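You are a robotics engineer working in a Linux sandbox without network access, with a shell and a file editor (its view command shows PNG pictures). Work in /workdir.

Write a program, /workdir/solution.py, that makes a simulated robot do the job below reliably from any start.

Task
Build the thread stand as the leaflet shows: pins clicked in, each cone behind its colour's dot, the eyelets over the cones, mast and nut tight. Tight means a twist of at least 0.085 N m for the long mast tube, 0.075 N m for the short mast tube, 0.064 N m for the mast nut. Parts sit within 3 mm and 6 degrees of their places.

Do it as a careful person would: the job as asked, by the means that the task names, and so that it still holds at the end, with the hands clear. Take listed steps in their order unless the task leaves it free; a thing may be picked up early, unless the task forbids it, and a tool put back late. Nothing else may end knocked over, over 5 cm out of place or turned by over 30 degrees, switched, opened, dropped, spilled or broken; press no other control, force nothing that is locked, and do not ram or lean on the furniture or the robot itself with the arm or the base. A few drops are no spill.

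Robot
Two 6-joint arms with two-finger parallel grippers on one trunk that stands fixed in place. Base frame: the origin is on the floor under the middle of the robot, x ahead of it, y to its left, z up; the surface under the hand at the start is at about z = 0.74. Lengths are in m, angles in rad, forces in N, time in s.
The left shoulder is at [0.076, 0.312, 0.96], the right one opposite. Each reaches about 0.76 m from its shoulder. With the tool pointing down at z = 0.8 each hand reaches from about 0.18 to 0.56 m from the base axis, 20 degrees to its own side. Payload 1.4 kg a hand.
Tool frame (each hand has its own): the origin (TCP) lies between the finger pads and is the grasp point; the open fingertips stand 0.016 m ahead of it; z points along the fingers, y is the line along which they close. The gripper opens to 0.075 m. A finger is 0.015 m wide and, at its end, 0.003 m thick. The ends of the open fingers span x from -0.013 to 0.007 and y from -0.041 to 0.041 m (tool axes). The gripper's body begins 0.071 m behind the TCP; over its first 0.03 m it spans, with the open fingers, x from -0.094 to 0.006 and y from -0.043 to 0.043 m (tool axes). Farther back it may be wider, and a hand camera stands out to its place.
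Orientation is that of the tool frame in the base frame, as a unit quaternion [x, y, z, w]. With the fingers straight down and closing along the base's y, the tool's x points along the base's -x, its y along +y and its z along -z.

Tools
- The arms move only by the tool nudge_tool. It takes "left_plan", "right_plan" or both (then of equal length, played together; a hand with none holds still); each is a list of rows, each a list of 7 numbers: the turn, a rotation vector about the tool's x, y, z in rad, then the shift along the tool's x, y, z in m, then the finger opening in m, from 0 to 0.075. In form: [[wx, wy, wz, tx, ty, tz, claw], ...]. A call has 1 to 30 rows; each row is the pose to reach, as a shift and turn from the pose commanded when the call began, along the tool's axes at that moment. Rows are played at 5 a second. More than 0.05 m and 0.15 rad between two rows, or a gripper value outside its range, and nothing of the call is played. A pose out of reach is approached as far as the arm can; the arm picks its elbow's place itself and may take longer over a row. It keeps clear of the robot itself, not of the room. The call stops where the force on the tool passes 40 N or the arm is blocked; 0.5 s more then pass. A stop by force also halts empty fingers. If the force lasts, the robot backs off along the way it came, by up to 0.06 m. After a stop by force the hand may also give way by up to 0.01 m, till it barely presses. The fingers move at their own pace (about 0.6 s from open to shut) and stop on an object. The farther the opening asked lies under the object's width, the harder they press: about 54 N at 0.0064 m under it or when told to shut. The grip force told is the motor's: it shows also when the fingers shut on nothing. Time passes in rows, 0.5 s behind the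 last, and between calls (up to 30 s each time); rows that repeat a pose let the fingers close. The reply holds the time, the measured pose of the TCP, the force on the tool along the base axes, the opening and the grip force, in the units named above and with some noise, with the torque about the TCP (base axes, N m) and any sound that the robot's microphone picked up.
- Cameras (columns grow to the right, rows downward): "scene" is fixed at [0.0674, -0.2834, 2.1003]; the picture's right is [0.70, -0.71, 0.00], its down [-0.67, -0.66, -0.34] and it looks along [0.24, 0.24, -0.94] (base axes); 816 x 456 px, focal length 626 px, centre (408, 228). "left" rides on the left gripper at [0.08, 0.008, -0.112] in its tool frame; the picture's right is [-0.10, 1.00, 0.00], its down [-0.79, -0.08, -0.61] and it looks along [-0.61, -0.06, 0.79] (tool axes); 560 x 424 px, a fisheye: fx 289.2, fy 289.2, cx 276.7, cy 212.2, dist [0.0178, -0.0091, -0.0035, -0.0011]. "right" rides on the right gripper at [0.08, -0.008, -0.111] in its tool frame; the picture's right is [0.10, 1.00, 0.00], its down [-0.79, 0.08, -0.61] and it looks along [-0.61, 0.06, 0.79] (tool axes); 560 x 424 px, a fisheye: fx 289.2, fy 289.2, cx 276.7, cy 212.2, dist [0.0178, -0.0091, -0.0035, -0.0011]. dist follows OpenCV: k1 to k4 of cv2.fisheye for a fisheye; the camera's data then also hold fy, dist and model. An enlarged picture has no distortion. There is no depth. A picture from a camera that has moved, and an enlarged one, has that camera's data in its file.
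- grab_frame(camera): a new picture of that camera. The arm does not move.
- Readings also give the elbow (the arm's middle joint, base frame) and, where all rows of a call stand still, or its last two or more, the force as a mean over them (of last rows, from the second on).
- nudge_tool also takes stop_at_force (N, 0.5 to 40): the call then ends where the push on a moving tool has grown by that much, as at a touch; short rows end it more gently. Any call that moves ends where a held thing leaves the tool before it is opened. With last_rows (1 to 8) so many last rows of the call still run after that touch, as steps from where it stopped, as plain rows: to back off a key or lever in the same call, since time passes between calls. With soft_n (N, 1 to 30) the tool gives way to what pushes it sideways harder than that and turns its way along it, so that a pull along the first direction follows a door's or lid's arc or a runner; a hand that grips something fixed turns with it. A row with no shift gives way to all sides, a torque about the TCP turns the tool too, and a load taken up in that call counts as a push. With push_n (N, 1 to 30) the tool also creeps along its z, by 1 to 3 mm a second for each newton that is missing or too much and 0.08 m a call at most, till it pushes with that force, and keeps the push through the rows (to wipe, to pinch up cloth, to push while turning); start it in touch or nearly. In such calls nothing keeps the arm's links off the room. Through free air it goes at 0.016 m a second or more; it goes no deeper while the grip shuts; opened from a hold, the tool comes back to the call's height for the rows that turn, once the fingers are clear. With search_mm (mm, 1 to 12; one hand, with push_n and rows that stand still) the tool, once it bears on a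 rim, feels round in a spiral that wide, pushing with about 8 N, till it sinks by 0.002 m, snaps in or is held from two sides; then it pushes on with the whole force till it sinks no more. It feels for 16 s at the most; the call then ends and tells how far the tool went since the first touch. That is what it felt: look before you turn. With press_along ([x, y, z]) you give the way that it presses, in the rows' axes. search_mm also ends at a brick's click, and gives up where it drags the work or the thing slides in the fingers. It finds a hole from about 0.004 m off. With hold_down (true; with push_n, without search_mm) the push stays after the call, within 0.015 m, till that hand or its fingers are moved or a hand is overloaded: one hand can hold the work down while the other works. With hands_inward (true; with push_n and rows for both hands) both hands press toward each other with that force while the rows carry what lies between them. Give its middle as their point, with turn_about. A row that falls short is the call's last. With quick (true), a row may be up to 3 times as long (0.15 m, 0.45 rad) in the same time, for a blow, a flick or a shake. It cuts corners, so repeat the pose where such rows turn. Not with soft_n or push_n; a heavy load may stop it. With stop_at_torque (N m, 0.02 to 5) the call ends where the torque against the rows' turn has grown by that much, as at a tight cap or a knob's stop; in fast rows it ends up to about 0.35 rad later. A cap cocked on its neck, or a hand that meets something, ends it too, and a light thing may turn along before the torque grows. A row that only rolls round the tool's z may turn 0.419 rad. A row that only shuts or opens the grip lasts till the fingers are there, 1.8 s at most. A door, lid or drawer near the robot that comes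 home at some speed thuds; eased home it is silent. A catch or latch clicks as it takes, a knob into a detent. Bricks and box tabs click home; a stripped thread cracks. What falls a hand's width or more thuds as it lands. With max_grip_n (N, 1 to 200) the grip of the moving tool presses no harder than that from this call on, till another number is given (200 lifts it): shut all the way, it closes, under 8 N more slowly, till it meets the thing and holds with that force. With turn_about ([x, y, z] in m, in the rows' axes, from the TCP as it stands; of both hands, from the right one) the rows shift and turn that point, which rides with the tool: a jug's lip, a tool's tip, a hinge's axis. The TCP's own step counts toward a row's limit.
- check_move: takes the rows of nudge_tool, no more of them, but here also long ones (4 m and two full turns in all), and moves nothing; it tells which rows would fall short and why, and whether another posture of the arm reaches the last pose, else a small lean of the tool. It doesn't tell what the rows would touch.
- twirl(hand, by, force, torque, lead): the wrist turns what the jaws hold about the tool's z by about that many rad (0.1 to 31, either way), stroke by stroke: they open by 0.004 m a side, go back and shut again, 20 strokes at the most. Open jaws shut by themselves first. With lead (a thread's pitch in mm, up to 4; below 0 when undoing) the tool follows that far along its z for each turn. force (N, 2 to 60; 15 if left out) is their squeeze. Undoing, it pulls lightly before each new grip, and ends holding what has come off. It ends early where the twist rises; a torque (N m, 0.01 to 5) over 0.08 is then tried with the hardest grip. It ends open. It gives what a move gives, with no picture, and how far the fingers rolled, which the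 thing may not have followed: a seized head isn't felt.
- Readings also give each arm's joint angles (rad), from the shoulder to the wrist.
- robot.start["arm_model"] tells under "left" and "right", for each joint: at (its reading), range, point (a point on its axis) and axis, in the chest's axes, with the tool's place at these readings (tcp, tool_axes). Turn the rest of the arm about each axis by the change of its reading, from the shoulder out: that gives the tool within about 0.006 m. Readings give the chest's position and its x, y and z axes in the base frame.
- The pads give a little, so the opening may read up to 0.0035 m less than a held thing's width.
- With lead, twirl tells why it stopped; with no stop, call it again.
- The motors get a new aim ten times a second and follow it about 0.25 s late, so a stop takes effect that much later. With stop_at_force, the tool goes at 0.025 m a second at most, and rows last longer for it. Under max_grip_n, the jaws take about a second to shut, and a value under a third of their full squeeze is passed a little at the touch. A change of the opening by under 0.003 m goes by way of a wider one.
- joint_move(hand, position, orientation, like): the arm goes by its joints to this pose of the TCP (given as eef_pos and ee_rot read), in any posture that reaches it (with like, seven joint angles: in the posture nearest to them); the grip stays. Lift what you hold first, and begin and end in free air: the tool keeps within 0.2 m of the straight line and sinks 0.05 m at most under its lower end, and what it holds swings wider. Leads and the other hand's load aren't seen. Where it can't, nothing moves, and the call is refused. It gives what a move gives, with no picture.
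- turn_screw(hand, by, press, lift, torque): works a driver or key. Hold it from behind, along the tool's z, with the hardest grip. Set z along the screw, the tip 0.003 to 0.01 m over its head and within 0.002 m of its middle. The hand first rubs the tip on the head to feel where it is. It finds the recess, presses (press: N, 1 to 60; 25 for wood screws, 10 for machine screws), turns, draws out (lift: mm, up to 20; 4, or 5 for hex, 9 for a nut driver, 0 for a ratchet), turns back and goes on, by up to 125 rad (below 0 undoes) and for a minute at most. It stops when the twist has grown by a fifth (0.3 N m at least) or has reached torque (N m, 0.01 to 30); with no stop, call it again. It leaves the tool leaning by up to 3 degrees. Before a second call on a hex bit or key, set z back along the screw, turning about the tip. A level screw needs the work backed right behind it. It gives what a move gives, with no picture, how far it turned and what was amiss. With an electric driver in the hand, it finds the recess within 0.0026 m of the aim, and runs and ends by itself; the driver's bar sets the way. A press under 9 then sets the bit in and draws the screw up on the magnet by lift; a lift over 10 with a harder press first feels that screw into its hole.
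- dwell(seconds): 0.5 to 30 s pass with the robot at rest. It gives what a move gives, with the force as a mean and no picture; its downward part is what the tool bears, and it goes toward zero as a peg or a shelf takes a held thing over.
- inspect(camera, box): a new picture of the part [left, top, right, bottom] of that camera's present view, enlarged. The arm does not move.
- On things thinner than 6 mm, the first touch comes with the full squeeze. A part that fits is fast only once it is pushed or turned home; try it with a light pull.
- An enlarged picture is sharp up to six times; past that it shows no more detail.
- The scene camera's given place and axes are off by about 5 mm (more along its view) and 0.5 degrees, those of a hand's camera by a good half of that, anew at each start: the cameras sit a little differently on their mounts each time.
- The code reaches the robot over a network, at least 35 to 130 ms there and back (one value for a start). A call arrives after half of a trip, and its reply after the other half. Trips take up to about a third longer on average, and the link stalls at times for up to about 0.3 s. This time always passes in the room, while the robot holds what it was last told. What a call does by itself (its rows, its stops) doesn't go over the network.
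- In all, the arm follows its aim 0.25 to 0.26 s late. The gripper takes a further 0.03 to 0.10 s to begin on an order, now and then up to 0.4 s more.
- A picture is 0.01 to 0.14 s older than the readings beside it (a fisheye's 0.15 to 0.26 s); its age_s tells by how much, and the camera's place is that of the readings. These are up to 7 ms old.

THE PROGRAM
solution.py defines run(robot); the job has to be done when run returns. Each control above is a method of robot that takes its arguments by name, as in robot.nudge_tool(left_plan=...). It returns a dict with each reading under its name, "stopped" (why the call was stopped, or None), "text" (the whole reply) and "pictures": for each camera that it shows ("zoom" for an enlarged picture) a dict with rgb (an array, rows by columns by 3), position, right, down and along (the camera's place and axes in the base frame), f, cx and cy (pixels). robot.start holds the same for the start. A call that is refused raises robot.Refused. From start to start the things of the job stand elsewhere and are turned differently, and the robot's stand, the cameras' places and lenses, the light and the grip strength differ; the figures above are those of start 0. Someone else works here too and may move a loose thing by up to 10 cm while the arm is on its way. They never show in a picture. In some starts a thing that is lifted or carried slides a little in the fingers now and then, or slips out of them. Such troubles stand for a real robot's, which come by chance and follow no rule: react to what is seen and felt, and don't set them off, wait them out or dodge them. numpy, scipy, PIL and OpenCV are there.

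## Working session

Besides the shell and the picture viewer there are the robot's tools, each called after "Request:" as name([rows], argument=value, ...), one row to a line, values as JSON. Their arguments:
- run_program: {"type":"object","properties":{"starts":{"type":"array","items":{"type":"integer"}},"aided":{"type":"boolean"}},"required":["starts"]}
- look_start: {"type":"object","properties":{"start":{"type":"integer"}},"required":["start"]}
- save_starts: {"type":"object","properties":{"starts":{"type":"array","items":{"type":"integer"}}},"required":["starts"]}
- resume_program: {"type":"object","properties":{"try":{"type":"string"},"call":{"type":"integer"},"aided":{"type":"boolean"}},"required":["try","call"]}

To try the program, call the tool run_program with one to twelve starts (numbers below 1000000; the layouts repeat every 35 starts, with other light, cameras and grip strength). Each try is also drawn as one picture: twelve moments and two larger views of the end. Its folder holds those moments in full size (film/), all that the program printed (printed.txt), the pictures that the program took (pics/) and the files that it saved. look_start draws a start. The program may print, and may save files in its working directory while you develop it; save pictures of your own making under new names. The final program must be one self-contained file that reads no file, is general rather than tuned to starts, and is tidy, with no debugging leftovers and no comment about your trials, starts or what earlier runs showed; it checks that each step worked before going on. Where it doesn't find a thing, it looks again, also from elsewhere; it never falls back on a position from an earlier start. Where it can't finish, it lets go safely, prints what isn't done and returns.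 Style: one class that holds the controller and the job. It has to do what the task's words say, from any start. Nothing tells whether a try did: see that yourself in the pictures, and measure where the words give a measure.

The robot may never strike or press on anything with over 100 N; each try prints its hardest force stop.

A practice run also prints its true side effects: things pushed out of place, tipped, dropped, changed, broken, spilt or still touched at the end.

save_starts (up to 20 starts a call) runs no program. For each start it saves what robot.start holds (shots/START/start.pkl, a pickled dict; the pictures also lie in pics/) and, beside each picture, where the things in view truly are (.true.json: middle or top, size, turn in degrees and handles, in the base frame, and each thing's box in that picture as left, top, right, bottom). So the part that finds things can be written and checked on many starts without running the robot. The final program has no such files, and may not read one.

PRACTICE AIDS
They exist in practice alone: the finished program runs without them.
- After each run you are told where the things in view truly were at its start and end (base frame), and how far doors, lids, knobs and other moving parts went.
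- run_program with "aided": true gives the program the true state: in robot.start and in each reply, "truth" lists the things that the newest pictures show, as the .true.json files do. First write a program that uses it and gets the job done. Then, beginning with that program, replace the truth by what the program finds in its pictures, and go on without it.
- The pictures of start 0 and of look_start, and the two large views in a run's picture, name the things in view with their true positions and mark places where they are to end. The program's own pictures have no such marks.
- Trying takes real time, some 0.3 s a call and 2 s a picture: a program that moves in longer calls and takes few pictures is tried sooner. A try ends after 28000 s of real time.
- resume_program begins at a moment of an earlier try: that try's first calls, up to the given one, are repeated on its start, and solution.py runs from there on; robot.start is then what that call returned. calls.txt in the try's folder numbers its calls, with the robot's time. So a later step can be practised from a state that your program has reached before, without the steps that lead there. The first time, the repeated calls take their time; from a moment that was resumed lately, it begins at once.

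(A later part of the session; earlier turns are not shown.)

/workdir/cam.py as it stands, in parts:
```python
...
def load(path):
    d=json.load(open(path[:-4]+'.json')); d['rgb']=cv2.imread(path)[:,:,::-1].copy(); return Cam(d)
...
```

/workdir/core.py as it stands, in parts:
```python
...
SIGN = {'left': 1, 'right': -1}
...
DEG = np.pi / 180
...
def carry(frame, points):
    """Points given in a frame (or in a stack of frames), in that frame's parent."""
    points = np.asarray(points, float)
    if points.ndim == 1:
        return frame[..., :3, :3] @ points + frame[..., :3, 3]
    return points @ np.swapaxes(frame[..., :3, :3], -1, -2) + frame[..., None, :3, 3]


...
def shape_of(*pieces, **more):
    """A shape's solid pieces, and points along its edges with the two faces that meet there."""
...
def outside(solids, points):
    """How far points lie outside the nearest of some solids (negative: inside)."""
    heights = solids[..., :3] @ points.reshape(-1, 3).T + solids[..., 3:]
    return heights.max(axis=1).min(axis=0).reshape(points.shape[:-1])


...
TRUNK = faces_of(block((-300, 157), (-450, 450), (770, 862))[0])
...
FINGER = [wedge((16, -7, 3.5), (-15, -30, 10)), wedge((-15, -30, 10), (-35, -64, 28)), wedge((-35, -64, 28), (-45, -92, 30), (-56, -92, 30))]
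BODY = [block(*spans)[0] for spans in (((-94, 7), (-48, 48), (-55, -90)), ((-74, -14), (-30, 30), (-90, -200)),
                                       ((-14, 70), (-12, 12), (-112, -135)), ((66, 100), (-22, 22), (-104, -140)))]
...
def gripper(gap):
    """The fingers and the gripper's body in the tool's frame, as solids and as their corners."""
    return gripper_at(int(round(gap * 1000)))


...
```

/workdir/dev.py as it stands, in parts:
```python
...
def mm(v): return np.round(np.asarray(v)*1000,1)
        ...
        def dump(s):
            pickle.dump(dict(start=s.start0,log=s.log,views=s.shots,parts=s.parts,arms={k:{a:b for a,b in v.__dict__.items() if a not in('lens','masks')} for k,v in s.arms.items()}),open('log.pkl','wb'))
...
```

```bash
cd /workdir; cat > /tmp/p3.py <<'E'
import sys; sys.path.insert(0,'/workdir')
from dev import *
P=pickle.load(open('/tmp/P.pkl','rb'))
y=np.array([p['y'] for p in P])
rows=[]
for p in P:
    C=gripper(p['gap']).corners; W=carry(p['T'],C); h=outside(TRUNK[None],W); k=h.argmin()
    p['d']=h[k]; p['loc']=C[k]; p['w']=W[k]
print('hit though clear')
for p in sorted([p for p in P if p['y'] and p['d']>0.012],key=lambda p:-p['d']):
    sg=SIGN[p['side']]; print(mm(p['d']),p['gap'],'tcp',mm(p['T'][:3,3]*[1,sg,1]),'loc',mm(p['loc']),'w',mm(p['w']*[1,sg,1]),'wrist',mm(p['chain'][3]*[1,sg,1]),'q',np.round(p['q']/DEG*[sg,1,1,1,sg,sg]),p['short'])
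print('clear though hit')
for p in sorted([p for p in P if not p['y'] and p['d']<-0.004],key=lambda p:p['d']):
    sg=SIGN[p['side']]; print(mm(p['d']),p['gap'],'tcp',mm(p['T'][:3,3]*[1,sg,1]),'loc',mm(p['loc']),'w',mm(p['w']*[1,sg,1]))
E
python /tmp/p3.py
```

```text
hit though clear
58.5 0.03 tcp [237.4 294.7 847.8] loc [  7. -45. -56.] w [215.5 250.9 900.8] wrist [ 243.2  294.3 1019.7] q [ -2. -16. 149.  35.   0.   2.] 0.032
56.9 0.075 tcp [238.3 197.5 908.4] loc [  7.  -37.5 -15. ] w [207.9 172.1 918.9] wrist [ 210.8  214.2 1077.4] q [-30. -29. 143.  40.   1.   1.] 0.01
50.4 0.054 tcp [229.7 229.3 888.3] loc [  7.  27. -35.] w [207.3 259.6 912.4] wrist [ 167.6  237.6 1048.6] q [-30. -45. 157.  34. -13. -18.] 0.077
48.4 0.054 tcp [143.5 447.1 927.6] loc [ 7. 27. 16.] w [164.2 429.5 910.4] wrist [ 100.7  407.7 1089.4] q [ 69. -48. 148.  48.  15.  22.] 0.045
47.0 0.03 tcp [212.1 287.1 810.3] loc [ 7.  18.5 16. ] w [204.  305.3 794.5] wrist [260.4 288.9 975.4] q [ -3.   0. 147.  34.   0.  -5.] 0.044
44.7 0.075 tcp [228.6 242.2 894.2] loc [  7.  48. -90.] w [192.1 336.9 906.7] wrist [ 210.2  375.7 1000.9] q [ 27. -13. 151.  43.  55.  20.] 0.052
44.6 0.075 tcp [232.3 346.5 869.3] loc [  7.  -67.5 -45. ] w [201.6 412.5 905.8] wrist [ 192.9  344.6 1036.8] q [ 19. -36. 156.  33.   7.  14.] 0.032
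39.0 0.075 tcp [144.2 195.9 917.7] loc [ 7.  37.5 16. ] w [120.1 166.7 901. ] wrist [ 165.   183.  1087.9] q [-48. -27. 139.  62.  -2. -16.] 0.06
37.5 0.054 tcp [217.7 278.6 837.8] loc [  7.  57. -56.] w [194.5 222.6 890.4] wrist [ 219.2  278.5 1009.8] q [ -8. -22. 155.  33.  -1.  -5.] 0.067
37.1 0.075 tcp [215.3 246.4 844.6] loc [  7.   67.5 -56. ] w [192.7 181.2 899.1] wrist [ 235.6  244.1 1015.4] q [-18. -14. 148.  38.  -1. -11.] 0.053
30.7 0.03 tcp [204.5 199.8 828.5] loc [  7.  48. -55.] w [187.7 163.5 890. ] wrist [240.8 222.  995.1] q [-23.  -7. 148.  33.   8. -15.] 0.058
28.5 0.03 tcp [188.2 346.2 902.5] loc [-92.  45. -45.] w [185.5 237.6 875.7] wrist [ 217.1  213.3 1007.8] q [-29.   2. 141.  76. -22.  83.] 0.006
25.2 0.075 tcp [246.7 208.9 876.4] loc [  7.   67.5 -56. ] w [182.2 150.  886.4] wrist [ 163.1  172.7 1022.3] q [-51. -26. 155.  25. -35. -14.] 0.074
23.5 0.03 tcp [205.  357.6 845. ] loc [ 7.  18.5 16. ] w [180.5 362.9 840.7] wrist [287.8 288.5 978.9] q [ -3.  14. 133.  65. -37. -90.] 0.003
21.9 0.075 tcp [201.6 346.  852.7] loc [  7.   37.5 -35. ] w [178.3 380.2 883.9] wrist [ 192.3  344.5 1024.5] q [ 19. -32. 156.  38.   3.   9.] 0.058
21.4 0.054 tcp [195.5 232.4 844.3] loc [  7.  -30.5  16. ] w [178.4 201.7 846. ] wrist [256.8 302.9 988.8] q [  1.  -1. 145.  45.  30.  21.] 0.018
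21.1 0.03 tcp [200.2 336.7 851.8] loc [ 7.  18.5 16. ] w [178.1 331.  840.6] wrist [ 269.6  292.  1002.7] q [ -2.   1. 139.  55.  -3.  47.] 0.004
19.8 0.03 tcp [201.9 -63.  843.4] loc [  7.  -18.5  16. ] w [176.8 -67.3 842.8] wrist [315.8 -54.7 972. ] q [-54.  47.  79.  62.  39.  13.] 0.006
19.7 0.03 tcp [165.2 478.5 870.7] loc [  7. -15. -15.] w [171.6 460.2 881.7] wrist [ 152.4  457.4 1040.9] q [ 60. -22. 148.  31.   0.   1.] 0.047
19.6 0.03 tcp [201.7 231.2 834.2] loc [  7.  43. -35.] w [173.1 238.5 881.6] wrist [269.8 227.3 992.1] q [-19.   6. 137.  52.  19.  61.] 0.011
19.4 0.03 tcp [201.8  72.1 821.3] loc [-7.  18.5 16. ] w [176.4  72.4 819.6] wrist [284.8  89.2 970.9] q [-43.  25. 117.  54.  38.  83.] 0.013
18.2 0.075 tcp [158.7 410.3 894.5] loc [ 7.  37.5 16. ] w [123.6 426.9 880.2] wrist [ 188.6  438.1 1061.7] q [ 47. -16. 138.  57.  -3.  -8.] 0.016
17.9 0.03 tcp [217.9 463.4 770.4] loc [-64.  43. -35.] w [141.2 467.9 805.8] wrist [183.5 501.6 934.6] q [ 58.  16. 142.  26.   2. -86.] 0.015
17.7 0.03 tcp [215.   83.5 768.4] loc [  7.  48. -55.] w [174.7  53.  821.4] wrist [249.6 -19.  902. ] q [-59.  47.  99.  58.  -5.  11.] 0.009
17.4 0.03 tcp [154.1 213.5 896.6] loc [ 7. 15. 16.] w [162.3 200.6 879.4] wrist [ 157.7  217.2 1068.5] q [-40. -33. 145.  66. -13. -85.] 0.032
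16.9 0.03 tcp [217.1  40.7 796.5] loc [  7.  48. -55.] w [173.9  19.8 851.9] wrist [245.3 -16.7 956.1] q [-60.  35. 105.  48.  -1.   4.] 0.01
16.8 0.03 tcp [193.9 236.8 872.1] loc [  7.  25. -15.] w [166.5 247.1 878.8] wrist [ 180.9  315.4 1024.6] q [  7. -35. 157.  47.  16. -52.] 0.008
16.4 0.03 tcp [221.2 -36.3 773.7] loc [  7.  48. -55.] w [173.4  11.4 802.3] wrist [221.7  67.1 911.2] q [-55.  26. 146. -38.  27.  23.] 0.045
15.9 0.03 tcp [211.2 433.9 782.8] loc [  7.  48. -55.] w [172.9 387.1 824.3] wrist [246.6 283.9 859.2] q [ -5.  35. 150.  15. -46.  64.] 0.01
15.9 0.03 tcp [176.8 486.4 773. ] loc [-30. -25. -15.] w [172.9 452.1 796.7] wrist [280.  456.2 907.3] q [ 35.  34. 126.  51. -15. 105.] 0.003
15.7 0.054 tcp [222.6 456.5 768.4] loc [-64. -55. -35.] w [143.  465.7 812.3] wrist [209.8 471.5 939.3] q [ 49.  13. 145.  21.  -8. -81.] 0.011
15.1 0.03 tcp [204.9 402.7 840.4] loc [-30.  25. -15.] w [172.1 410.3 865.2] wrist [ 214.1  386.2 1011.5] q [ 29. -13. 148.  45. -21. -90.] 0.009
15.1 0.03 tcp [249.5 421.3 812.1] loc [-94.  48. -55.] w [172.1 331.9 798.8] wrist [241.8 267.9 889.6] q [-10.  24. 152.  20. -48.  94.] 0.004
15.1 0.03 tcp [197.2 217.7 858.2] loc [  7. -25. -15.] w [172.1 225.3 872.8] wrist [ 197.6  183.9 1026.9] q [-40. -15. 146.  47.   3.  49.] 0.016
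14.8 0.03 tcp [196.2 242.8 797.2] loc [  7.  -18.5  16. ] w [171.8 245.3 790.6] wrist [281.2 122.3 885.8] q [-39.  43. 119.  62. -11.  12.] 0.018
14.6 0.03 tcp [212.1  25.3 840.6] loc [-64. -43. -35.] w [137.7  43.9 876.6] wrist [ 181.5   41.5 1009.2] q [-65.   9. 128.  33.   8.  89.] 0.011
14.3 0.03 tcp [228.8  89.4 810.4] loc [  7.  48. -55.] w [171.3  70.6 851.9] wrist [209.8  36.3 972.9] q [-60.  19. 125.  34. -14.   4.] 0.016
14.2 0.03 tcp [201.3 482.2 790.8] loc [-64. -43. -35.] w [129.7 464.2 832.3] wrist [176.8 491.7 960.8] q [  59.    8.  144.   30.   -6. -100.] 0.017
14.2 0.03 tcp [211.8 200.2 794.6] loc [  7. -48. -55.] w [171.2 163.1 843.1] wrist [242.2  69.8 902.6] q [-52.  38. 119.  57. -15.  21.] 0.016
14.1 0.03 tcp [204.1 -98.5 827.6] loc [-30. -25. -15.] w [171.1 -89.6 851.7] wrist [216.  -91.1 999.1] q [-68.  38.  88.  51.  19.  79.] 0.031
14.1 0.03 tcp [155.6 416.6 895.2] loc [-7. 15. 16.] w [168.3 414.6 876.1] wrist [ 173.5  325.9 1040.3] q [ 13. -33. 152.  64. -18. 104.] 0.022
13.8 0.054 tcp [141.2 259.7 909.7] loc [-92. -27. -45.] w [143.6 360.  875.8] wrist [184.8 402.4 995.2] q [ 39.   1. 146.  73.  23. -25.] 0.034
13.8 0.03 tcp [193.3 313.8 862.9] loc [ 7.  18.5 16. ] w [170.8 321.  853.5] wrist [242.2 180.8 960.3] q [-33.  16. 137.  61. -24.  23.] 0.016
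13.5 0.03 tcp [192.8 151.  837.4] loc [  7.  -18.5  16. ] w [170.5 153.8 825.4] wrist [ 235.8  141.3 1003.7] q [-42.   3. 136.  43.  18.  44.] 0.031
13.5 0.03 tcp [197.3 441.9 810.8] loc [-30.  25. -15.] w [167.8 463.5 831.2] wrist [235.9 552.3 936.9] q [ 55.  35. 114.  67.  -3. -67.] 0.016
13.1 0.054 tcp [204.7 271.7 801.5] loc [ -7.  -30.5  16. ] w [170.1 266.2 804.7] wrist [299.1 146.9 872.8] q [-33.  49. 115.  70.  -7.  48.] 0.003
13.0 0.054 tcp [187.9 264.6 833.3] loc [  7.  55. -35.] w [170.  317.5 867.8] wrist [ 221.9  270.5 1001.9] q [-10. -15. 152.  40.  -1. -20.] 0.08
12.7 0.054 tcp [189.6 192.  892.1] loc [  7.  -30.5  16. ] w [168.5 169.9 874.7] wrist [ 173.4  206.8 1062.8] q [-39. -34. 149.  44.   1.   3.] 0.068
12.2 0.054 tcp [205.7 129.5 842.7] loc [  7. -37. -15.] w [169.2 120.1 857.8] wrist [ 224.7   88.3 1008.7] q [-52.   8. 129.  43.  -0.  13.] 0.005
12.1 0.075 tcp [192.  200.8 840.2] loc [  7. -48. -90.] w [169.1 300.2 846.8] wrist [218.4 348.8 923.7] q [ 17.  11. 155.  30.  57.  15.] 0.095
12.0 0.03 tcp [150.1 413.9 890.8] loc [ 7. 15. 16.] w [162.2 424.1 874. ] wrist [ 158.7  392.3 1061.3] q [ 43. -29. 145.  66.   7. 111.] 0.006
clear though hit
-20.9 0.075 tcp [163.8 422.5 780. ] loc [  66.  -22. -104.] w [136.1 314.7 837.1]
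-20.8 0.075 tcp [247.3 414.  757.2] loc [  66.  -22. -104.] w [136.2 428.  813. ]
-17.2 0.03 tcp [147.2 437.8 857. ] loc [ 7. 15. 16.] w [129.2 432.8 843.6]
-11.8 0.03 tcp [161.5 365.7 857.3] loc [-7. 15. 16.] w [142.9 377.1 850.2]
-11.0 0.03 tcp [160.2 447.8 818.6] loc [  7. -25. -15.] w [135.4 439.  833.1]
-10.2 0.054 tcp [196.1 134.8 769.6] loc [  66.   22. -104.] w [121.6  76.8 851.8]
-10.0 0.075 tcp [235.9 121.2 813.2] loc [ 100.   22. -104.] w [ 95.2 122.7 852. ]
-9.8 0.054 tcp [229.  463.2 801.8] loc [ 100.   22. -104.] w [116.9 384.4 852.2]
-9.7 0.075 tcp [240.6 248.5 863. ] loc [-92.  -67.5 -45. ] w [137.6 182.6 852.3]
-9.4 0.03 tcp [191.7 458.5 761.6] loc [  7.  48. -55.] w [147.6 439.6 817. ]
-9.1 0.03 tcp [161.5 454.  855.2] loc [  7. -15.  16.] w [145.  440.9 845.8]
-9.0 0.054 tcp [246.2 417.5 769.8] loc [  66.   22. -104.] w [136.3 441.  824.8]
-8.9 0.075 tcp [213.6 287.7 906.4] loc [ 100.  -22. -104.] w [119.3 385.6 853.1]
-8.8 0.075 tcp [249.2 381.  773.7] loc [  70.  -12. -112.] w [148.2 438.7 837.3]
-8.4 0.075 tcp [151.9 460.7 827.9] loc [  7.  -65.5 -35. ] w [ 83.4 441.6 850.4]
-7.9 0.054 tcp [197.4 177.2 890.8] loc [-92. -27. -45.] w [141.   95.4 854.1]
-7.8 0.03 tcp [196.3 459.3 807.7] loc [  7. -43. -35.] w [149.2 441.7 832. ]
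-6.9 0.03 tcp [237.9 360.7 792. ] loc [ 100.   22. -104.] w [127.  431.5 855.1]
-6.9 0.075 tcp [146.5 498.2 802.2] loc [ 100.   22. -104.] w [ 24.2 438.6 855.1]
-6.6 0.03 tcp [154.  328.4 875. ] loc [  7. -15.  16.] w [150.4 333.1 852.8]
-6.4 0.03 tcp [245.1 201.7 831.5] loc [ 100.   22. -104.] w [129.9 288.1 855.6]
-6.2 0.03 tcp [159.9 481.2 775.5] loc [  7.  48. -55.] w [119.9 443.8 824.2]
-5.9 0.03 tcp [ 204.5 -201.1  841.7] loc [ 100.  -22. -104.] w [  80.8 -125.   856.1]
-5.9 0.03 tcp [242.6 183.9 827.4] loc [ 100.   22. -104.] w [137.7 281.3 856.1]
-5.7 0.075 tcp [184.6 142.6 772.4] loc [ 7. 41. 16.] w [151.3 172.  776.6]
-5.2 0.054 tcp [207.6 371.5 866.6] loc [-92.  57. -45.] w [136.1 279.2 856.8]
-4.6 0.054 tcp [175.7 423.6 781. ] loc [  7.  37. -15.] w [145.7 445.4 797.4]
-4.5 0.03 tcp [244.9 -92.9 814.8] loc [ 100.  -22. -104.] w [ 109.3 -125.9  857.5]
-4.5 0.054 tcp [184.8 474.9 816.8] loc [-64.  55. -35.] w [109.1 443.8 857.5]
-4.4 0.075 tcp [244.4 423.3 816.1] loc [-64.  -65.5 -35. ] w [152.6 432.7 849.3]
-4.1 0.054 tcp [222.3 493.7 761.9] loc [ 100.   22. -104.] w [100.3 445.9 826.2]
-4.1 0.054 tcp [159.2 -82.8 875.3] loc [ -7. -27.  16.] w [143.  -61.2 857.9]
-4.1 0.075 tcp [144.8 493.1 766.6] loc [ 100.  -22. -104.] w [144.6 379.3 857.9]
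```

```bash
cd /workdir; cat > /tmp/p4.py <<'E'
import sys; sys.path.insert(0,'/workdir')
from dev import *
from scipy.optimize import minimize
P=pickle.load(open('/tmp/P.pkl','rb'))
y=np.array([p['y'] for p in P])
def cloud(gap):
    pieces=[(piece+[0,gap*500,0])*[1,sign,1] for piece in FINGER for sign in (1,-1)]+BODY
    out=[];lab=[]
    for k,pc in enumerate(pieces):
        c=shape_of((pc,pc)).cloud[::2]; c=np.vstack([c,pc/1000]); out.append(c); lab+=[k//2 if k<6 else k-3]*len(c)
    return np.vstack(out),np.array(lab)
C={g:cloud(g) for g in (0.03,0.054,0.075)}
def seg(p,a,b):
    t=np.clip((p-a)@(b-a)/((b-a)@(b-a)),0,1); return np.linalg.norm(p-a-t[:,None]*(b-a),axis=1)
for p in P:
    c,lab=C[p['gap']]; sg=SIGN[p['side']]; W=carry(p['T'],c)*[1,sg,1]; p['W']=W; p['lab']=lab; ch=p['chain']*[1,sg,1]
    p['d3']=np.array([seg(W[lab==k],ch[0],ch[1]).min() for k in range(7)])
    p['d2']=np.array([seg(W[lab==k],np.array([0.06,0.3,0.8]),np.array([0.06,0.3,0.96])).min() for k in range(7)])
    q=np.c_[W[:,0]-0.157,np.abs(W[:,1])-0.45,W[:,2]-0.862]; e=np.linalg.norm(np.maximum(q,0),axis=1)+np.minimum(q.max(axis=1),0)
    p['d1']=np.array([e[lab==k].min() for k in range(7)]); p['face']=np.array([q[lab==k][e[lab==k].argmin()].argmax() for k in range(7)])
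D1,D2,D3,F=(np.array([p[k] for p in P]) for k in('d1','d2','d3','face'))
pickle.dump((y,D1,D2,D3,F),open('/tmp/D.pkl','wb'))
def model(x):
    a=D1-x[:7]/1000-np.r_[0,x[7:9]][F]/1000
    return np.minimum(np.minimum(a.min(1),(D2.min(1)-x[9]/1000)),D3.min(1)-x[10]/1000)
def loss(x):
    m=model(x)/0.002; return np.sum(np.logaddexp(0,np.where(y==1,m,-m)).clip(0,4))
x=np.r_[np.zeros(9),50,50]
for it in range(3): x=minimize(loss,x,method='Powell').x
print(x.round(1),loss(x)); m=model(x)
for lo in np.arange(-0.012,0.03,0.002):
    k=(m>=lo)&(m<lo+0.002); print(round(lo,3),k.sum(),y[k].sum())
for p,mm_,yy in zip(P,m,y):
    if yy and mm_>0.006: sg=SIGN[p['side']]; print(mm(mm_),p['gap'],'tcp',mm(p['T'][:3,3]*[1,sg,1]),'q',np.round(p['q']/DEG*[sg,1,1,1,sg,sg]),p['short'],mm(p['d1']).tolist(),mm(p['d2'].min()),mm(p['d3'].min()))
E
python /tmp/p4.py
```

```text
[  3.8   5.6  -3.6  10.   12.8 -14.4  -3.4 -14.4  -5.8  38.7  41.9] 524.0842135972641
-0.012 82 76
-0.01 78 72
-0.008 76 63
-0.006 70 60
-0.004 73 53
-0.002 77 43
0.0 68 32
0.002 66 17
0.004 73 12
0.006 69 12
0.008 61 5
0.01 58 4
0.012 67 2
0.014 64 3
0.016 64 2
0.018 61 2
0.02 49 0
0.022 64 0
0.024 49 0
0.026 43 0
0.028 59 0
11.1 0.03 tcp [212.3 217.5 844.6] q [ -14.  -26.  157.   44.    0. -113.] 0.005 [25.1, 10.9, 10.9, 29.1, 66.7, 97.6, 93.2] 84.0 73.7
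11.6 0.03 tcp [204.9 402.7 840.4] q [ 29. -13. 148.  45. -21. -90.] 0.009 [15.5, 14.9, 18.9, 33.1, 74.3, 101.5, 92.6] 128.6 112.3
10.9 0.03 tcp [188.8 453.6 858.4] q [ 81.  22. 127.  58.  29. -39.] 0.02 [2.1, 2.1, 10.8, 41.6, 67.0, 94.1, 117.8] 161.9 127.0
6.5 0.03 tcp [192.5  62.5 853.2] q [-64.  17. 115.  50.   0.  18.] 0.036 [12.0, 12.1, 25.1, 44.2, 81.5, 106.4, 97.5] 174.8 138.3
14.0 0.03 tcp [150.1 413.9 890.8] q [ 43. -29. 145.  66.   7. 111.] 0.006 [12.0, 42.8, 62.7, 82.5, 119.8, 136.4, 127.1] 79.1 62.7
12.9 0.03 tcp [197.2 217.7 858.2] q [-40. -15. 146.  47.   3.  49.] 0.016 [17.3, 18.5, 30.7, 50.7, 87.5, 107.3, 95.5] 113.5 94.4
7.1 0.03 tcp [176.8 486.4 773. ] q [ 35.  34. 126.  51. -15. 105.] 0.003 [13.7, 12.7, 12.7, 33.7, 53.8, 81.4, 111.6] 157.3 182.9
6.9 0.054 tcp [201.6 430.  823.1] q [  0.  61. 116.  73. -45.  22.] 0.006 [10.7, 26.4, 26.4, 44.9, 83.2, 111.2, 106.3] 139.9 104.9
6.5 0.03 tcp [223.9 362.6 789. ] q [ 41.   8. 149.  28.   8. -59.] 0.018 [36.5, 12.2, 5.0, 3.5, 21.9, 60.7, 67.5] 129.1 136.7
9.9 0.03 tcp [193.3 313.8 862.9] q [-33.  16. 137.  61. -24.  23.] 0.016 [13.8, 16.4, 15.2, 38.0, 56.9, 92.0, 120.8] 100.7 68.4
11.8 0.03 tcp [193.9 236.8 872.1] q [  7. -35. 157.  47.  16. -52.] 0.008 [15.6, 19.3, 27.8, 47.0, 83.8, 110.8, 107.1] 74.7 60.1
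7.1 0.03 tcp [200.3 -12.7 799.2] q [-45.  28. 127.  17.  60.  81.] 0.025 [17.9, 12.7, 12.7, 39.2, 66.2, 93.1, 106.7] 269.8 227.6
19.4 0.03 tcp [154.1 213.5 896.6] q [-40. -33. 145.  66. -13. -85.] 0.032 [17.4, 47.6, 67.1, 86.6, 125.4, 127.8, 113.2] 80.3 61.8
7.2 0.054 tcp [205.7 129.5 842.7] q [-52.   8. 129.  43.  -0.  13.] 0.005 [12.2, 7.1, 15.7, 35.9, 75.8, 93.7, 85.3] 123.0 99.0
6.4 0.03 tcp [221.2 -36.3 773.7] q [-55.  26. 146. -38.  27.  23.] 0.045 [39.2, 21.1, 19.2, 16.4, 34.4, 52.5, 42.7] 216.6 210.4
7.7 0.03 tcp [215.   83.5 768.4] q [-59.  47.  99.  58.  -5.  11.] 0.009 [34.2, 19.8, 19.2, 17.7, 45.4, 55.3, 42.4] 213.4 157.8
6.9 0.03 tcp [217.1  40.7 796.5] q [-60.  35. 105.  48.  -1.   4.] 0.01 [35.4, 20.3, 19.0, 16.9, 49.3, 59.6, 48.9] 215.5 171.0
7.9 0.03 tcp [193.8 186.  839.8] q [ -6.  39. 122.  67.  27. -40.] 0.016 [11.7, 29.6, 35.9, 51.7, 91.6, 119.5, 120.5] 148.5 132.7
6.1 0.054 tcp [196.  381.2 886.1] q [ 15. -31. 149.  61.  -2. 115.] 0.008 [11.2, 38.2, 57.2, 76.3, 111.9, 137.8, 133.3] 62.6 48.0
7.9 0.054 tcp [226.9 259.1 782.9] q [-13.  -4. 158.  20.  15.  70.] 0.007 [32.0, 13.5, 10.9, 19.0, 40.5, 48.3, 34.4] 110.7 113.6
19.7 0.03 tcp [205.  357.6 845. ] q [ -3.  14. 133.  65. -37. -90.] 0.003 [23.5, 30.2, 35.1, 50.4, 92.5, 64.4, 37.6] 124.6 119.8
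9.3 0.054 tcp [204.7 271.7 801.5] q [-33.  49. 115.  70.  -7.  48.] 0.003 [13.1, 17.0, 17.0, 30.6, 68.5, 104.0, 114.3] 114.2 153.9
9.3 0.03 tcp [196.2 242.8 797.2] q [-39.  43. 119.  62. -11.  12.] 0.018 [14.8, 15.3, 15.3, 19.2, 56.7, 78.8, 66.2] 124.8 99.0
16.6 0.03 tcp [201.7 231.2 834.2] q [-19.   6. 137.  52.  19.  61.] 0.011 [20.7, 22.2, 25.4, 43.8, 85.4, 87.9, 70.4] 128.7 119.6
15.5 0.03 tcp [201.8  72.1 821.3] q [-43.  25. 117.  54.  38.  83.] 0.013 [19.4, 23.1, 29.1, 45.4, 83.7, 111.5, 110.7] 227.1 217.0
9.3 0.03 tcp [197.3 441.9 810.8] q [ 55.  35. 114.  67.  -3. -67.] 0.016 [13.2, 16.7, 13.2, 36.4, 65.5, 93.1, 115.6] 172.2 183.8
17.3 0.03 tcp [200.2 336.7 851.8] q [ -2.   1. 139.  55.  -3.  47.] 0.004 [21.1, 25.9, 35.1, 54.2, 93.9, 116.4, 108.0] 113.4 103.2
14.8 0.03 tcp [188.2 346.2 902.5] q [-29.   2. 141.  76. -22.  83.] 0.006 [36.5, 38.0, 28.2, 34.7, 74.5, 129.8, 173.5] 67.2 56.7
15.9 0.03 tcp [201.9 -63.  843.4] q [-54.  47.  79.  62.  39.  13.] 0.006 [19.8, 34.1, 47.8, 66.9, 107.3, 101.9, 86.7] 287.8 181.6
9.1 0.03 tcp [204.8 273.5 841. ] q [ -20.  -18.  152.   52.  -22. -104.] 0.011 [21.6, 8.9, 8.9, 26.9, 69.1, 59.6, 37.4] 98.9 81.2
```

```bash
cd /workdir; cat src/b_marks.py; grep -n "search_mm" -r *.py src | head
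```

```text
# ---------------------------------------------------------------- the base plate's marks

COLOURS = ('yellow', 'green', 'red', 'blue')
HOLES = np.array([[0.0, 0.065 * k, 0.0] for k in (1.5, 0.5, -0.5, -1.5)])
MARKS = np.vstack([HOLES + [-0.036, 0, 0.0003], HOLES - 0.0003 * UP])
MARK_KINDS = COLOURS + ('hole',) * 4
MARK_RADII = (0.006,) * 4 + (0.004,) * 4


def colour_name(share):
    """Names a spot by its red, green and blue as shares of the white around it."""
    red, green, blue = share
    if max(share) - min(share) < 0.1:
        return 'hole'
    if red > max(0.7, blue + 0.2) and green > blue + 0.15:
        return 'yellow'
    if red > max(green + 0.1, blue):
        return 'red'
    if blue > max(green, red + 0.1):
        return 'blue'
    return 'green' if green > red else 'hole'


def spots(rgb, size):
    """Spots up to size pixels wide on plain white: middle, colour name, area and roundness."""
    rgb = np.float32(rgb)
    pale = cv2.GaussianBlur(rgb.min(axis=2), (0, 0), 0.6)
    ground = cv2.morphologyEx(pale, cv2.MORPH_CLOSE, np.ones((size, size), np.uint8))
    count, labels, boxes, _ = cv2.connectedComponentsWithStats(((pale < 0.72 * ground) & (ground > 70)).astype(np.uint8))
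    found = []
    for label, (x, y, w, h, area) in enumerate(boxes[1:count], 1):
        rim = 4 + min(w, h) // 9
        if area < max(4, 0.4 * w * h) or min(x, y, pale.shape[1] - x - w, pale.shape[0] - y - h) < rim:
            continue
        window = np.s_[y - rim:y + h + rim, x - rim:x + w + rim]
        inside, patch = labels[window] == label, rgb[window]
        away = cv2.distanceTransform((~inside).astype(np.uint8), cv2.DIST_L2, 3)
        ring = patch[(away > rim / 2 - 0.1) & (away < rim - 0.5)]
        white = np.median(ring, axis=0)
        if white.min() < max(70, 0.7 * white.max()) or np.percentile(ring.min(axis=1), 10) < 0.8 * white.min():
            continue
        dark = np.maximum(1 - (patch / white).min(axis=2), 1e-3)
        core = inside & (dark >= np.percentile(dark[inside], 50))
        weight = np.clip((dark / np.median(dark[core]) - 0.2) / 0.6, 0, 1) * (away < rim / 2)
        grid = np.mgrid[window][::-1].reshape(2, -1)
        widths = np.linalg.eigvalsh(np.cov(grid, aweights=weight.ravel()))
        found.append(Record(at=grid @ weight.ravel() / weight.sum(), area=weight.sum(),
                            kind=colour_name(np.median(patch[core] / white, axis=0)),
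                            round=np.sqrt(max(widths[0], 0) / widths[1])))
    return found


def plate_in(view, height):
    """The plate's pose in a view's frame, from the pattern of its marks alone; None if not there."""
    found = spots(view.rgb, 41)
    if len(found) < 6:
        return None
    places = on_level(view, np.array([s.at for s in found]), height)[:, :2] @ [1, 1j]
    marks, alike = MARKS[:, :2] @ [1, 1j], np.array([[s.kind == kind for s in found] for kind in MARK_KINDS])
    best, answer = 4.5, None
    for a, b in itertools.combinations(range(4), 2):
        for i, j in itertools.product(np.flatnonzero(alike[a]), np.flatnonzero(alike[b])):
            scale = (places[j] - places[i]) / (marks[b] - marks[a])
            origin = places[i] - scale * marks[a]
            miss = (np.abs((origin + scale * marks)[:, None] - places) + ~alike).min(axis=1)
            score = np.clip(1.2 - miss / 0.012, 0, 1).sum()
            if 0.8 < abs(scale) < 1.25 and score > best:
                best, answer = score, pose([origin.real, origin.imag, height], about(2, np.angle(scale)))
    return answer


def match_marks(view):
    """Pairs marks with spots where the camera's pose may be off by several degrees."""
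    found = spots(view.rgb, 41)
    if len(found) < 5:
        return [], None
    pixels = np.array([s.at for s in found])
    seen, due = rays(view, pixels), unit(MARKS - view.pose[:3, 3])
    alike = np.array([[s.kind == kind for s in found] for kind in MARK_KINDS])
    best, answer = 3.5, ([], None)
    for (a, i), (b, j) in itertools.combinations(np.argwhere(alike & (due @ seen.T > np.cos(0.15))), 2):
        if a == b or i == j:
            continue
        turn = Rotation.align_vectors(due[[a, b]], seen[[i, j]])[0]
        miss = np.linalg.norm(due[:, None] - turn.apply(seen), axis=2) + ~alike
        score = np.clip(1 - miss.min(axis=1) / 0.04, 0, 1).sum()
        if score > best and turn.magnitude() < 0.16:
            hits = np.flatnonzero(miss.min(axis=1) < 0.03)
            best, answer = score, (list(hits), pixels[miss[hits].argmin(axis=1)])
    return answer


def measure_marks(view, wanted):
    """The pixels of those wanted marks that show whole near where they are due."""
    step, half = 0.0004, 60
    grid = np.pad((np.mgrid[:2 * half + 1, :2 * half + 1][::-1].transpose(1, 2, 0) - half) * step, ((0, 0), (0, 0), (0, 1)))
    hits, pixels = [], []
    for k in wanted:
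        sight = MARKS[k] - view.pose[:3, 3]
        size = 2 * MARK_RADII[k] * view.f * -sight[2] / (sight @ sight)
        if size < 2.5 or not in_picture(view, project(view, MARKS[k] + grid[45:76:30, 45:76:30])).all():
            continue
        for spot in spots(sample(view.rgb, project(view, MARKS[k] + grid)), 51):
            off = np.r_[(spot.at - half) * step, 0]
            share = spot.area * step ** 2 / (np.pi * MARK_RADII[k] ** 2)
            if spot.kind == MARK_KINDS[k] and 0.75 < share < 1.4 and spot.round > 0.8 and np.linalg.norm(off) < 0.015:
                hits.append(k)
                pixels.append(project(view, MARKS[k] + off))
    return hits, np.array(pixels)
exp.py:47:    r=b.call('nudge_tool',**{s+'_plan':[[0,0,0,0,0,0,arm.opening]]*n},push_n=push,search_mm=mm_,press_along=down_in_tool(b,s))
```

```bash
cd /workdir; cat src/d_finding.py; cat /tmp/s.py
```

```text
# ---------------------------------------------------------------- finding parts in pictures

HUES = {'yellow': (0.22, -1.15), 'green': (-0.55, -0.48), 'red': (1.15, 0.0), 'blue': (-0.47, 0.36)}


def layer(view, name):
    """A map of a view: its lightness, its glints, the run of its edges, its dark things or those of a colour."""
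    if name not in view.maps:
        light = np.log(cv2.GaussianBlur(np.float32(view.rgb), (0, 0), 0.7) + 12)
        hue = light[..., ::2] - light[..., 1:2]
        if name == 'light':
            value = light.mean(axis=2)
        elif name == 'glint':
            specks = cv2.morphologyEx(light.mean(axis=2), cv2.MORPH_TOPHAT, cv2.getStructuringElement(cv2.MORPH_ELLIPSE, (9, 9)))
            value = cv2.GaussianBlur(cv2.dilate(np.tanh(specks / 0.2), np.ones((3, 3), np.uint8)), (0, 0), 1.0)
        elif name == 'grain':
            down, right = np.gradient(light, axis=(0, 1))
            moments = np.stack([right ** 2 - down ** 2, 2 * right * down, right ** 2 + down ** 2], axis=2).mean(axis=3)
            moments = cv2.GaussianBlur(moments, (0, 0), 1.2)
            value = moments[..., :2] / (moments[..., 2:] + 0.012 ** 2)
        elif name == 'dark':
            value = -2 * light.max(axis=2) - 3 * np.maximum(np.linalg.norm(hue, axis=2) - 0.25, 0)
        else:
            share = hue @ [1, 1j] / complex(*HUES[name])
            value = np.clip(2.5 * (share.real - 1.5 * np.abs(share.imag)) - 0.5, 0, 1)
        view.maps[name] = np.float32(value)
    return view.maps[name]


def without(view, pieces, before=None):
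    """A view with some convex pieces, given by their corners, left out of what it shows; or only those before a point."""
    free, eye = np.ones_like(view.free), view.pose[:3, 3]
    for corners in pieces:
        corners = corners[(corners - eye) @ view.pose[:3, 2] > 0.01]
        if len(corners) > 2 and (before is None or np.linalg.norm((corners.mean(axis=0) - eye)[:2]) < np.linalg.norm((before - eye)[:2])):
            cv2.fillConvexPoly(free, cv2.convexHull(np.int32(np.rint(project(view, corners)))), 0)
    return Record(**{**vars(view), 'free': view.free * cv2.erode(free, np.ones((3, 3), np.uint8))})


def shown(view, points):
    """Whether a view shows these points near enough to tell anything about them."""
    sight = points - view.pose[:3, 3]
    free = sample(view.free, project(view, points).reshape(-1, 1, 2)).reshape(points.shape[:-1])
    return (free > 0.99) & (np.linalg.norm(sight, axis=-1) < 0.5) & (sight @ view.pose[:3, 2] > 0.04)


def nearest_views(views, point, most):
    return sorted((view for view in views if shown(view, point[None])[0]), key=lambda view: np.linalg.norm(view.pose[:3, 3] - point))[:most]


def pooled(views, points, measure):
    """The mean of a measure over the views that show each point. What only one view speaks for counts little."""
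    values, weights = np.zeros((2, len(views) + 1, len(points)))
    for k, view in enumerate(views):
        rows = np.flatnonzero(shown(view, points))
        if len(rows):
            values[k, rows], weights[k, rows] = measure(view, rows)
            weights[k] *= np.minimum(0.3 / np.linalg.norm(points - view.pose[:3, 3], axis=1), 1.5)
    weights[(values * weights).argmax(axis=0), np.arange(len(points))] *= 0.3
    return (values * weights).sum(axis=0) / (weights.sum(axis=0) + 0.3)


def circle(count, radius=1.0):
    angles = np.arange(count) * 2 * np.pi / count
    return radius * np.c_[np.cos(angles), np.sin(angles), 0 * angles]


def peaks(points, votes, spacing, least, most):
    """The numbers of the points with most votes, each some way off the ones before."""
    found, votes = [], votes.copy()
    while len(found) < most and votes.max(initial=0) > least:
        found.append(int(np.argmax(votes)))
        votes[np.linalg.norm(points - points[found[-1]], axis=1) < spacing] = 0
    return found


def blob_votes(views, name, points, inner, outer):
    """How much each point looks like the middle of a dark or coloured blob whose size lies between two radii."""
    def measure(view, rows):
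        middle = project(view, points[rows])[:, None]
        scale = view.f / np.linalg.norm(points[rows] - view.pose[:3, 3], axis=1)[:, None, None]
        within = sample(layer(view, name), middle + scale * circle(6, inner)[:, :2]).mean(axis=1)
        round_it = np.sort(sample(layer(view, name), middle + scale * circle(12, outer)[:, :2]), axis=1)[:, 7]
        return np.clip(within - round_it, 0, 1), 1
    return pooled(views, points, measure)


def rod_scores(shape, frames, views):
    """How well the two sides of a rod's shaft and the glint of its tip show, for each of many poses."""
    lines = carry(frames, np.linspace(0.017, shape.shaft[0] - 0.004, 7)[:, None] * UP)
    tips = carry(frames, (shape.height - 0.002) * UP)

    def sides(view, rows):
        pixels = project(view, lines[rows])
        run = pixels[:, -1] - pixels[:, 0]
        normal = unit(run[:, ::-1] * [1, -1])
        half = (shape.shaft[1] * view.f / np.linalg.norm(lines[rows] - view.pose[:3, 3], axis=2))[..., None] * normal[:, None]
        double = np.c_[normal[:, 0] ** 2 - normal[:, 1] ** 2, 2 * normal[:, 0] * normal[:, 1]][:, None]
        one, two = ((sample(layer(view, 'grain'), pixels + sign * half) * double).sum(axis=2) for sign in (1, -1))
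        free = sample(view.free, pixels)
        value = ((0.25 * (one + two) + 0.5 * np.minimum(one, two)) * free).sum(axis=1) / (free.sum(axis=1) + 1e-6)
        return np.maximum(value, 0), free.mean(axis=1) * np.minimum(np.linalg.norm(run, axis=1) / 30, 1)

    def tip(view, rows):
        return sample(layer(view, 'glint'), project(view, tips[rows, None]))[:, 0], 1

    return np.sqrt(pooled(views, lines[:, 3], sides) * pooled(views, tips, tip))


def silhouette_scores(shape, name, frames, views):
    """How well a round shape's silhouette parts something dark or coloured from the ground, for each of many poses."""
    corners = carry(frames, shape.hull)

    def measure(view, rows):
        pixels = project(view, corners[rows])
        hull = np.take_along_axis(pixels, (pixels @ circle(16)[:, :2].T).argmax(axis=1)[..., None], axis=1)
        sides = np.roll(hull, -1, axis=1) - hull
        rim = np.concatenate([hull + share * sides for share in (0.25, 0.75)], axis=1)
        outward = np.tile(unit(sides[..., ::-1] * [1, -1]), (1, 2, 1))
        step = np.clip(0.0018 * view.f / np.linalg.norm(corners[rows, 0] - view.pose[:3, 3], axis=1), 1.6, 4)[:, None, None]
        beyond, within, deep = (sample(layer(view, name), places) for places in (
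            rim + step * outward, rim - step * outward, 0.5 * (rim + pixels.mean(axis=1, keepdims=True))))
        lengths = np.tile(np.linalg.norm(sides, axis=2), (1, 2))
        weights = lengths * sample(view.free, rim + step * outward)
        value = 0.6 * np.tanh(1.5 * (within - beyond)) + 0.4 * np.tanh(1.5 * (deep - beyond))
        return (value * weights).sum(axis=1) / (weights.sum(axis=1) + 1e-6), weights.sum(axis=1) / lengths.sum(axis=1)
    return pooled(views, carry(frames, shape.middle), measure)


def bore_scores(shape, frames, views):
    """How well the dark bore shows in the end that faces the camera, for each of many poses."""
    def measure(view, rows):
        facing = (unit(view.pose[:3, 3] - frames[rows, :3, 3]) * frames[rows, :3, 2]).sum(axis=1)
        low, high = (np.vstack([circle(4, 0.4 * radius), circle(8, radius + 0.0014)]) + height * UP
                     for radius, height in zip(shape.bores, (0, shape.height)))
        points = np.where(facing[:, None, None] > 0, carry(frames[rows], high), carry(frames[rows], low))
        light = sample(layer(view, 'light'), project(view, points))
        return np.tanh((np.sort(light[:, 4:], axis=1)[:, :5].mean(axis=1) - light[:, :4].mean(axis=1)) / 0.25), facing ** 2
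    return pooled(views, carry(frames, shape.middle), measure)


def resting(shape, places, axes):
    """Poses of a round shape that touches the ground, its middle over some places and its axis along some ways."""
    places, axes = np.broadcast_arrays(places, unit(axes))
    across = unit(np.cross([0.01, 1, 0.013], axes))
    turns = np.stack([across, np.cross(axes, across), axes], axis=-1)
    frames = pose(places - turns @ shape.middle, turns)
    points = carry(frames, shape.cloud)
    return shifted(frames, (ground_at(points) - points[..., 2]).max(axis=-1)[..., None] * UP)


def improve(shape, score, place, axis, spread, lean):
    """Improves a resting pose by trying ever smaller changes of its place and of its axis."""
    random = np.random.default_rng(0)
    best = np.r_[place, axis]
    for size in (1, 0.6, 0.35, 0.2):
        tries = best + size * random.normal(size=(150, 6)) * [spread, spread, 0, lean, lean, lean]
        best = tries[np.argsort(score(resting(shape, tries[:, :3], tries[:, 3:])))[-6:]].mean(axis=0)
    frame = resting(shape, best[:3], best[3:])
    return Record(frame=frame, score=score(frame[None])[0])


def blob_poses(shape, name, views, place):
    """The likely poses of a dark or coloured round part near a place. Any but the upright one has to fit clearly better."""
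    def score(frames):
        return 0.75 * silhouette_scores(shape, name, frames, views) + 0.25 * bore_scores(shape, frames, views)

    standing = improve(shape, score, place, UP, 0.006, 0)
    places = carry(standing.frame, shape.middle) + np.random.default_rng(0).normal(size=(40, 3)) * 0.004
    axes = np.vstack([circle(count, np.sin(tilt)) + np.cos(tilt) * UP
                      for tilt, count in ((0.3, 8), (0.55, 8), (np.pi / 2 + shape.taper, 20), (np.pi, int(shape.taper > 0)))])
    scores = score(resting(shape, places, axes[:, None]).reshape(-1, 4, 4)).reshape(len(axes), -1)
    others = [improve(shape, score, places[scores[k].argmax()], axes[k], 0.002, 0.1) for k in peaks(axes, scores.max(axis=1), 0.45, 0, 4)]
    level = np.ptp(ground_at(carry(standing.frame, shape.hull))) == 0
    return [standing] + [Record(frame=one.frame, score=one.score - 0.03) for one in others if one.frame[2, 2] < 0.98 or not level]


def find_blobs(kind, name, views, cells, known, most):
    """The likeliest poses of cones of a colour, or of dark holders or nuts."""
    shape = SHAPES[kind]
    radius, points = shape.corners[:, 0].max(), cells + 0.4 * shape.height * UP
    votes = blob_votes([without(view, known) for view in views], name, points, 0.35 * radius, max(1.5 * radius, 0.6 * shape.height))
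    return [one for k in peaks(points, votes, 1.8 * radius, 0.3, most)
            for one in blob_poses(shape, name, [without(view, known, points[k]) for view in nearest_views(views, points[k], 8)], points[k])]


def find_rods(kind, views, cells, known, most):
    """The likeliest poses of standing pins or tubes."""
    shape, found = SHAPES[kind], []
    for k in peaks(cells, rod_scores(shape, pose(cells), [without(view, known) for view in views]), 0.012, 0.2, most):
        near = [without(view, known, cells[k]) for view in nearest_views(views, cells[k] + shape.middle, 8)]
        rod = improve(shape, lambda frames: rod_scores(shape, frames, near), cells[k], UP, 0.003, 0)
        fit = fit_shape(shape, rod.frame, [(view, []) for view in near], slides(0.0015, 0.0015, 0.001) + tilts(0.015, 0.015))
        found.append(Record(frame=fit.frame, score=0.9 * np.sqrt(rod.score * fit.share)))
    return found


def find_arm(views, cells, known):
    """The likeliest poses of the guide arm, from the colours of its eyelets and the outline of its bar."""
    views, points, found = [without(view, known) for view in views], cells[cells[:, 2] < 0] + 0.015 * UP, []
    spots_of = [points[peaks(points, blob_votes(views, colour, points, 0.004, 0.012), 0.02, 0.05, 4)] for colour in COLOURS]
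    for a, b in itertools.combinations(range(4), 2):
        for one, two in itertools.product(spots_of[a], spots_of[b]):
            scale = complex(*(two - one)[:2]) / complex(*(EYELETS[b] - EYELETS[a])[:2])
            turn = about(2, np.angle(scale))
            frame = pose((one + two - turn @ (EYELETS[a] + EYELETS[b])) / 2, turn)
            if abs(abs(scale) - 1) < 0.1 and all(max(np.divide(apart(frame, old.frame), (0.008, 0.1))) > 1 for old in found):
                fit = fit_shape(SHAPES['arm'], frame, [(view, []) for view in nearest_views(views, frame[:3, 3], 5)],
                                slides(0.003, 0.003, 0.005) + tilts(0, 0, 0.04))
                found.append(Record(frame=fit.frame, score=fit.share))
    return found


def find_leaflet(views):
    """The pose of the leaflet's lower edge, from the line of shadow under it; None where that does not show."""
    xs, ys = np.arange(0.1, 0.3, 0.002), np.arange(-0.42, 0.42, 0.004)
    points = np.stack(np.meshgrid(xs, ys, [TABLE]), axis=-1).reshape(-1, 3)

    def measure(view, rows):
        light = sample(layer(view, 'light'), project(view, points[rows, None] + np.outer([0, -0.009, 0.006], [1, 0, 0])))
        return np.clip((light[:, 1:].min(axis=1) - light[:, 0]) / 0.06, 0, 1), 1

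    shadow = np.float32(pooled(views, points, measure)).reshape(len(ys), len(xs))
    x, y, turn = np.mgrid[0.13:0.23:0.003, -0.16:0.16:0.008, -0.3:0.3:0.015].reshape(3, -1)
    frames = pose(np.c_[x, y, np.full(len(x), TABLE)], about(2, turn))
    edges = (carry(frames, np.outer(np.linspace(-0.21, 0.21, 50), [0, 1, 0]))[..., :2] - [xs[0], ys[0]]) / [0.002, 0.004]
    scores = np.concatenate([sample(shadow, some).mean(axis=1) for some in np.array_split(edges, 4)])
    return frames[scores.argmax()] if scores.max() > 0.25 else None
import re,sys,glob
for f in sys.argv[1:]:
    print(f); cur=None; out=[]
    for l in open(f):
        if re.match(r'^[a-z].* t \d',l) and 'call' in l: out.append([l.split(' t ')[0],''])
        elif l.startswith('  hover') and out: out[-1][1]+=' |h%s '%l.split()[-1]; last=None
        elif l.startswith('   held') and out: out[-1][1]+='v'+l.split()[1]+' '
        elif l.startswith('   feed') and out:
            m=re.match(r'   feed (\S+) (\S*) ?\[(.*?)\]',l); h=m.group(1)
            if h==last and not m.group(2): out[-1][1]+='W'
            last=h
        elif 'heard' in l and out: out[-1][1]+='S'
    print('   '+'; '.join(a+b for a,b in out))
```

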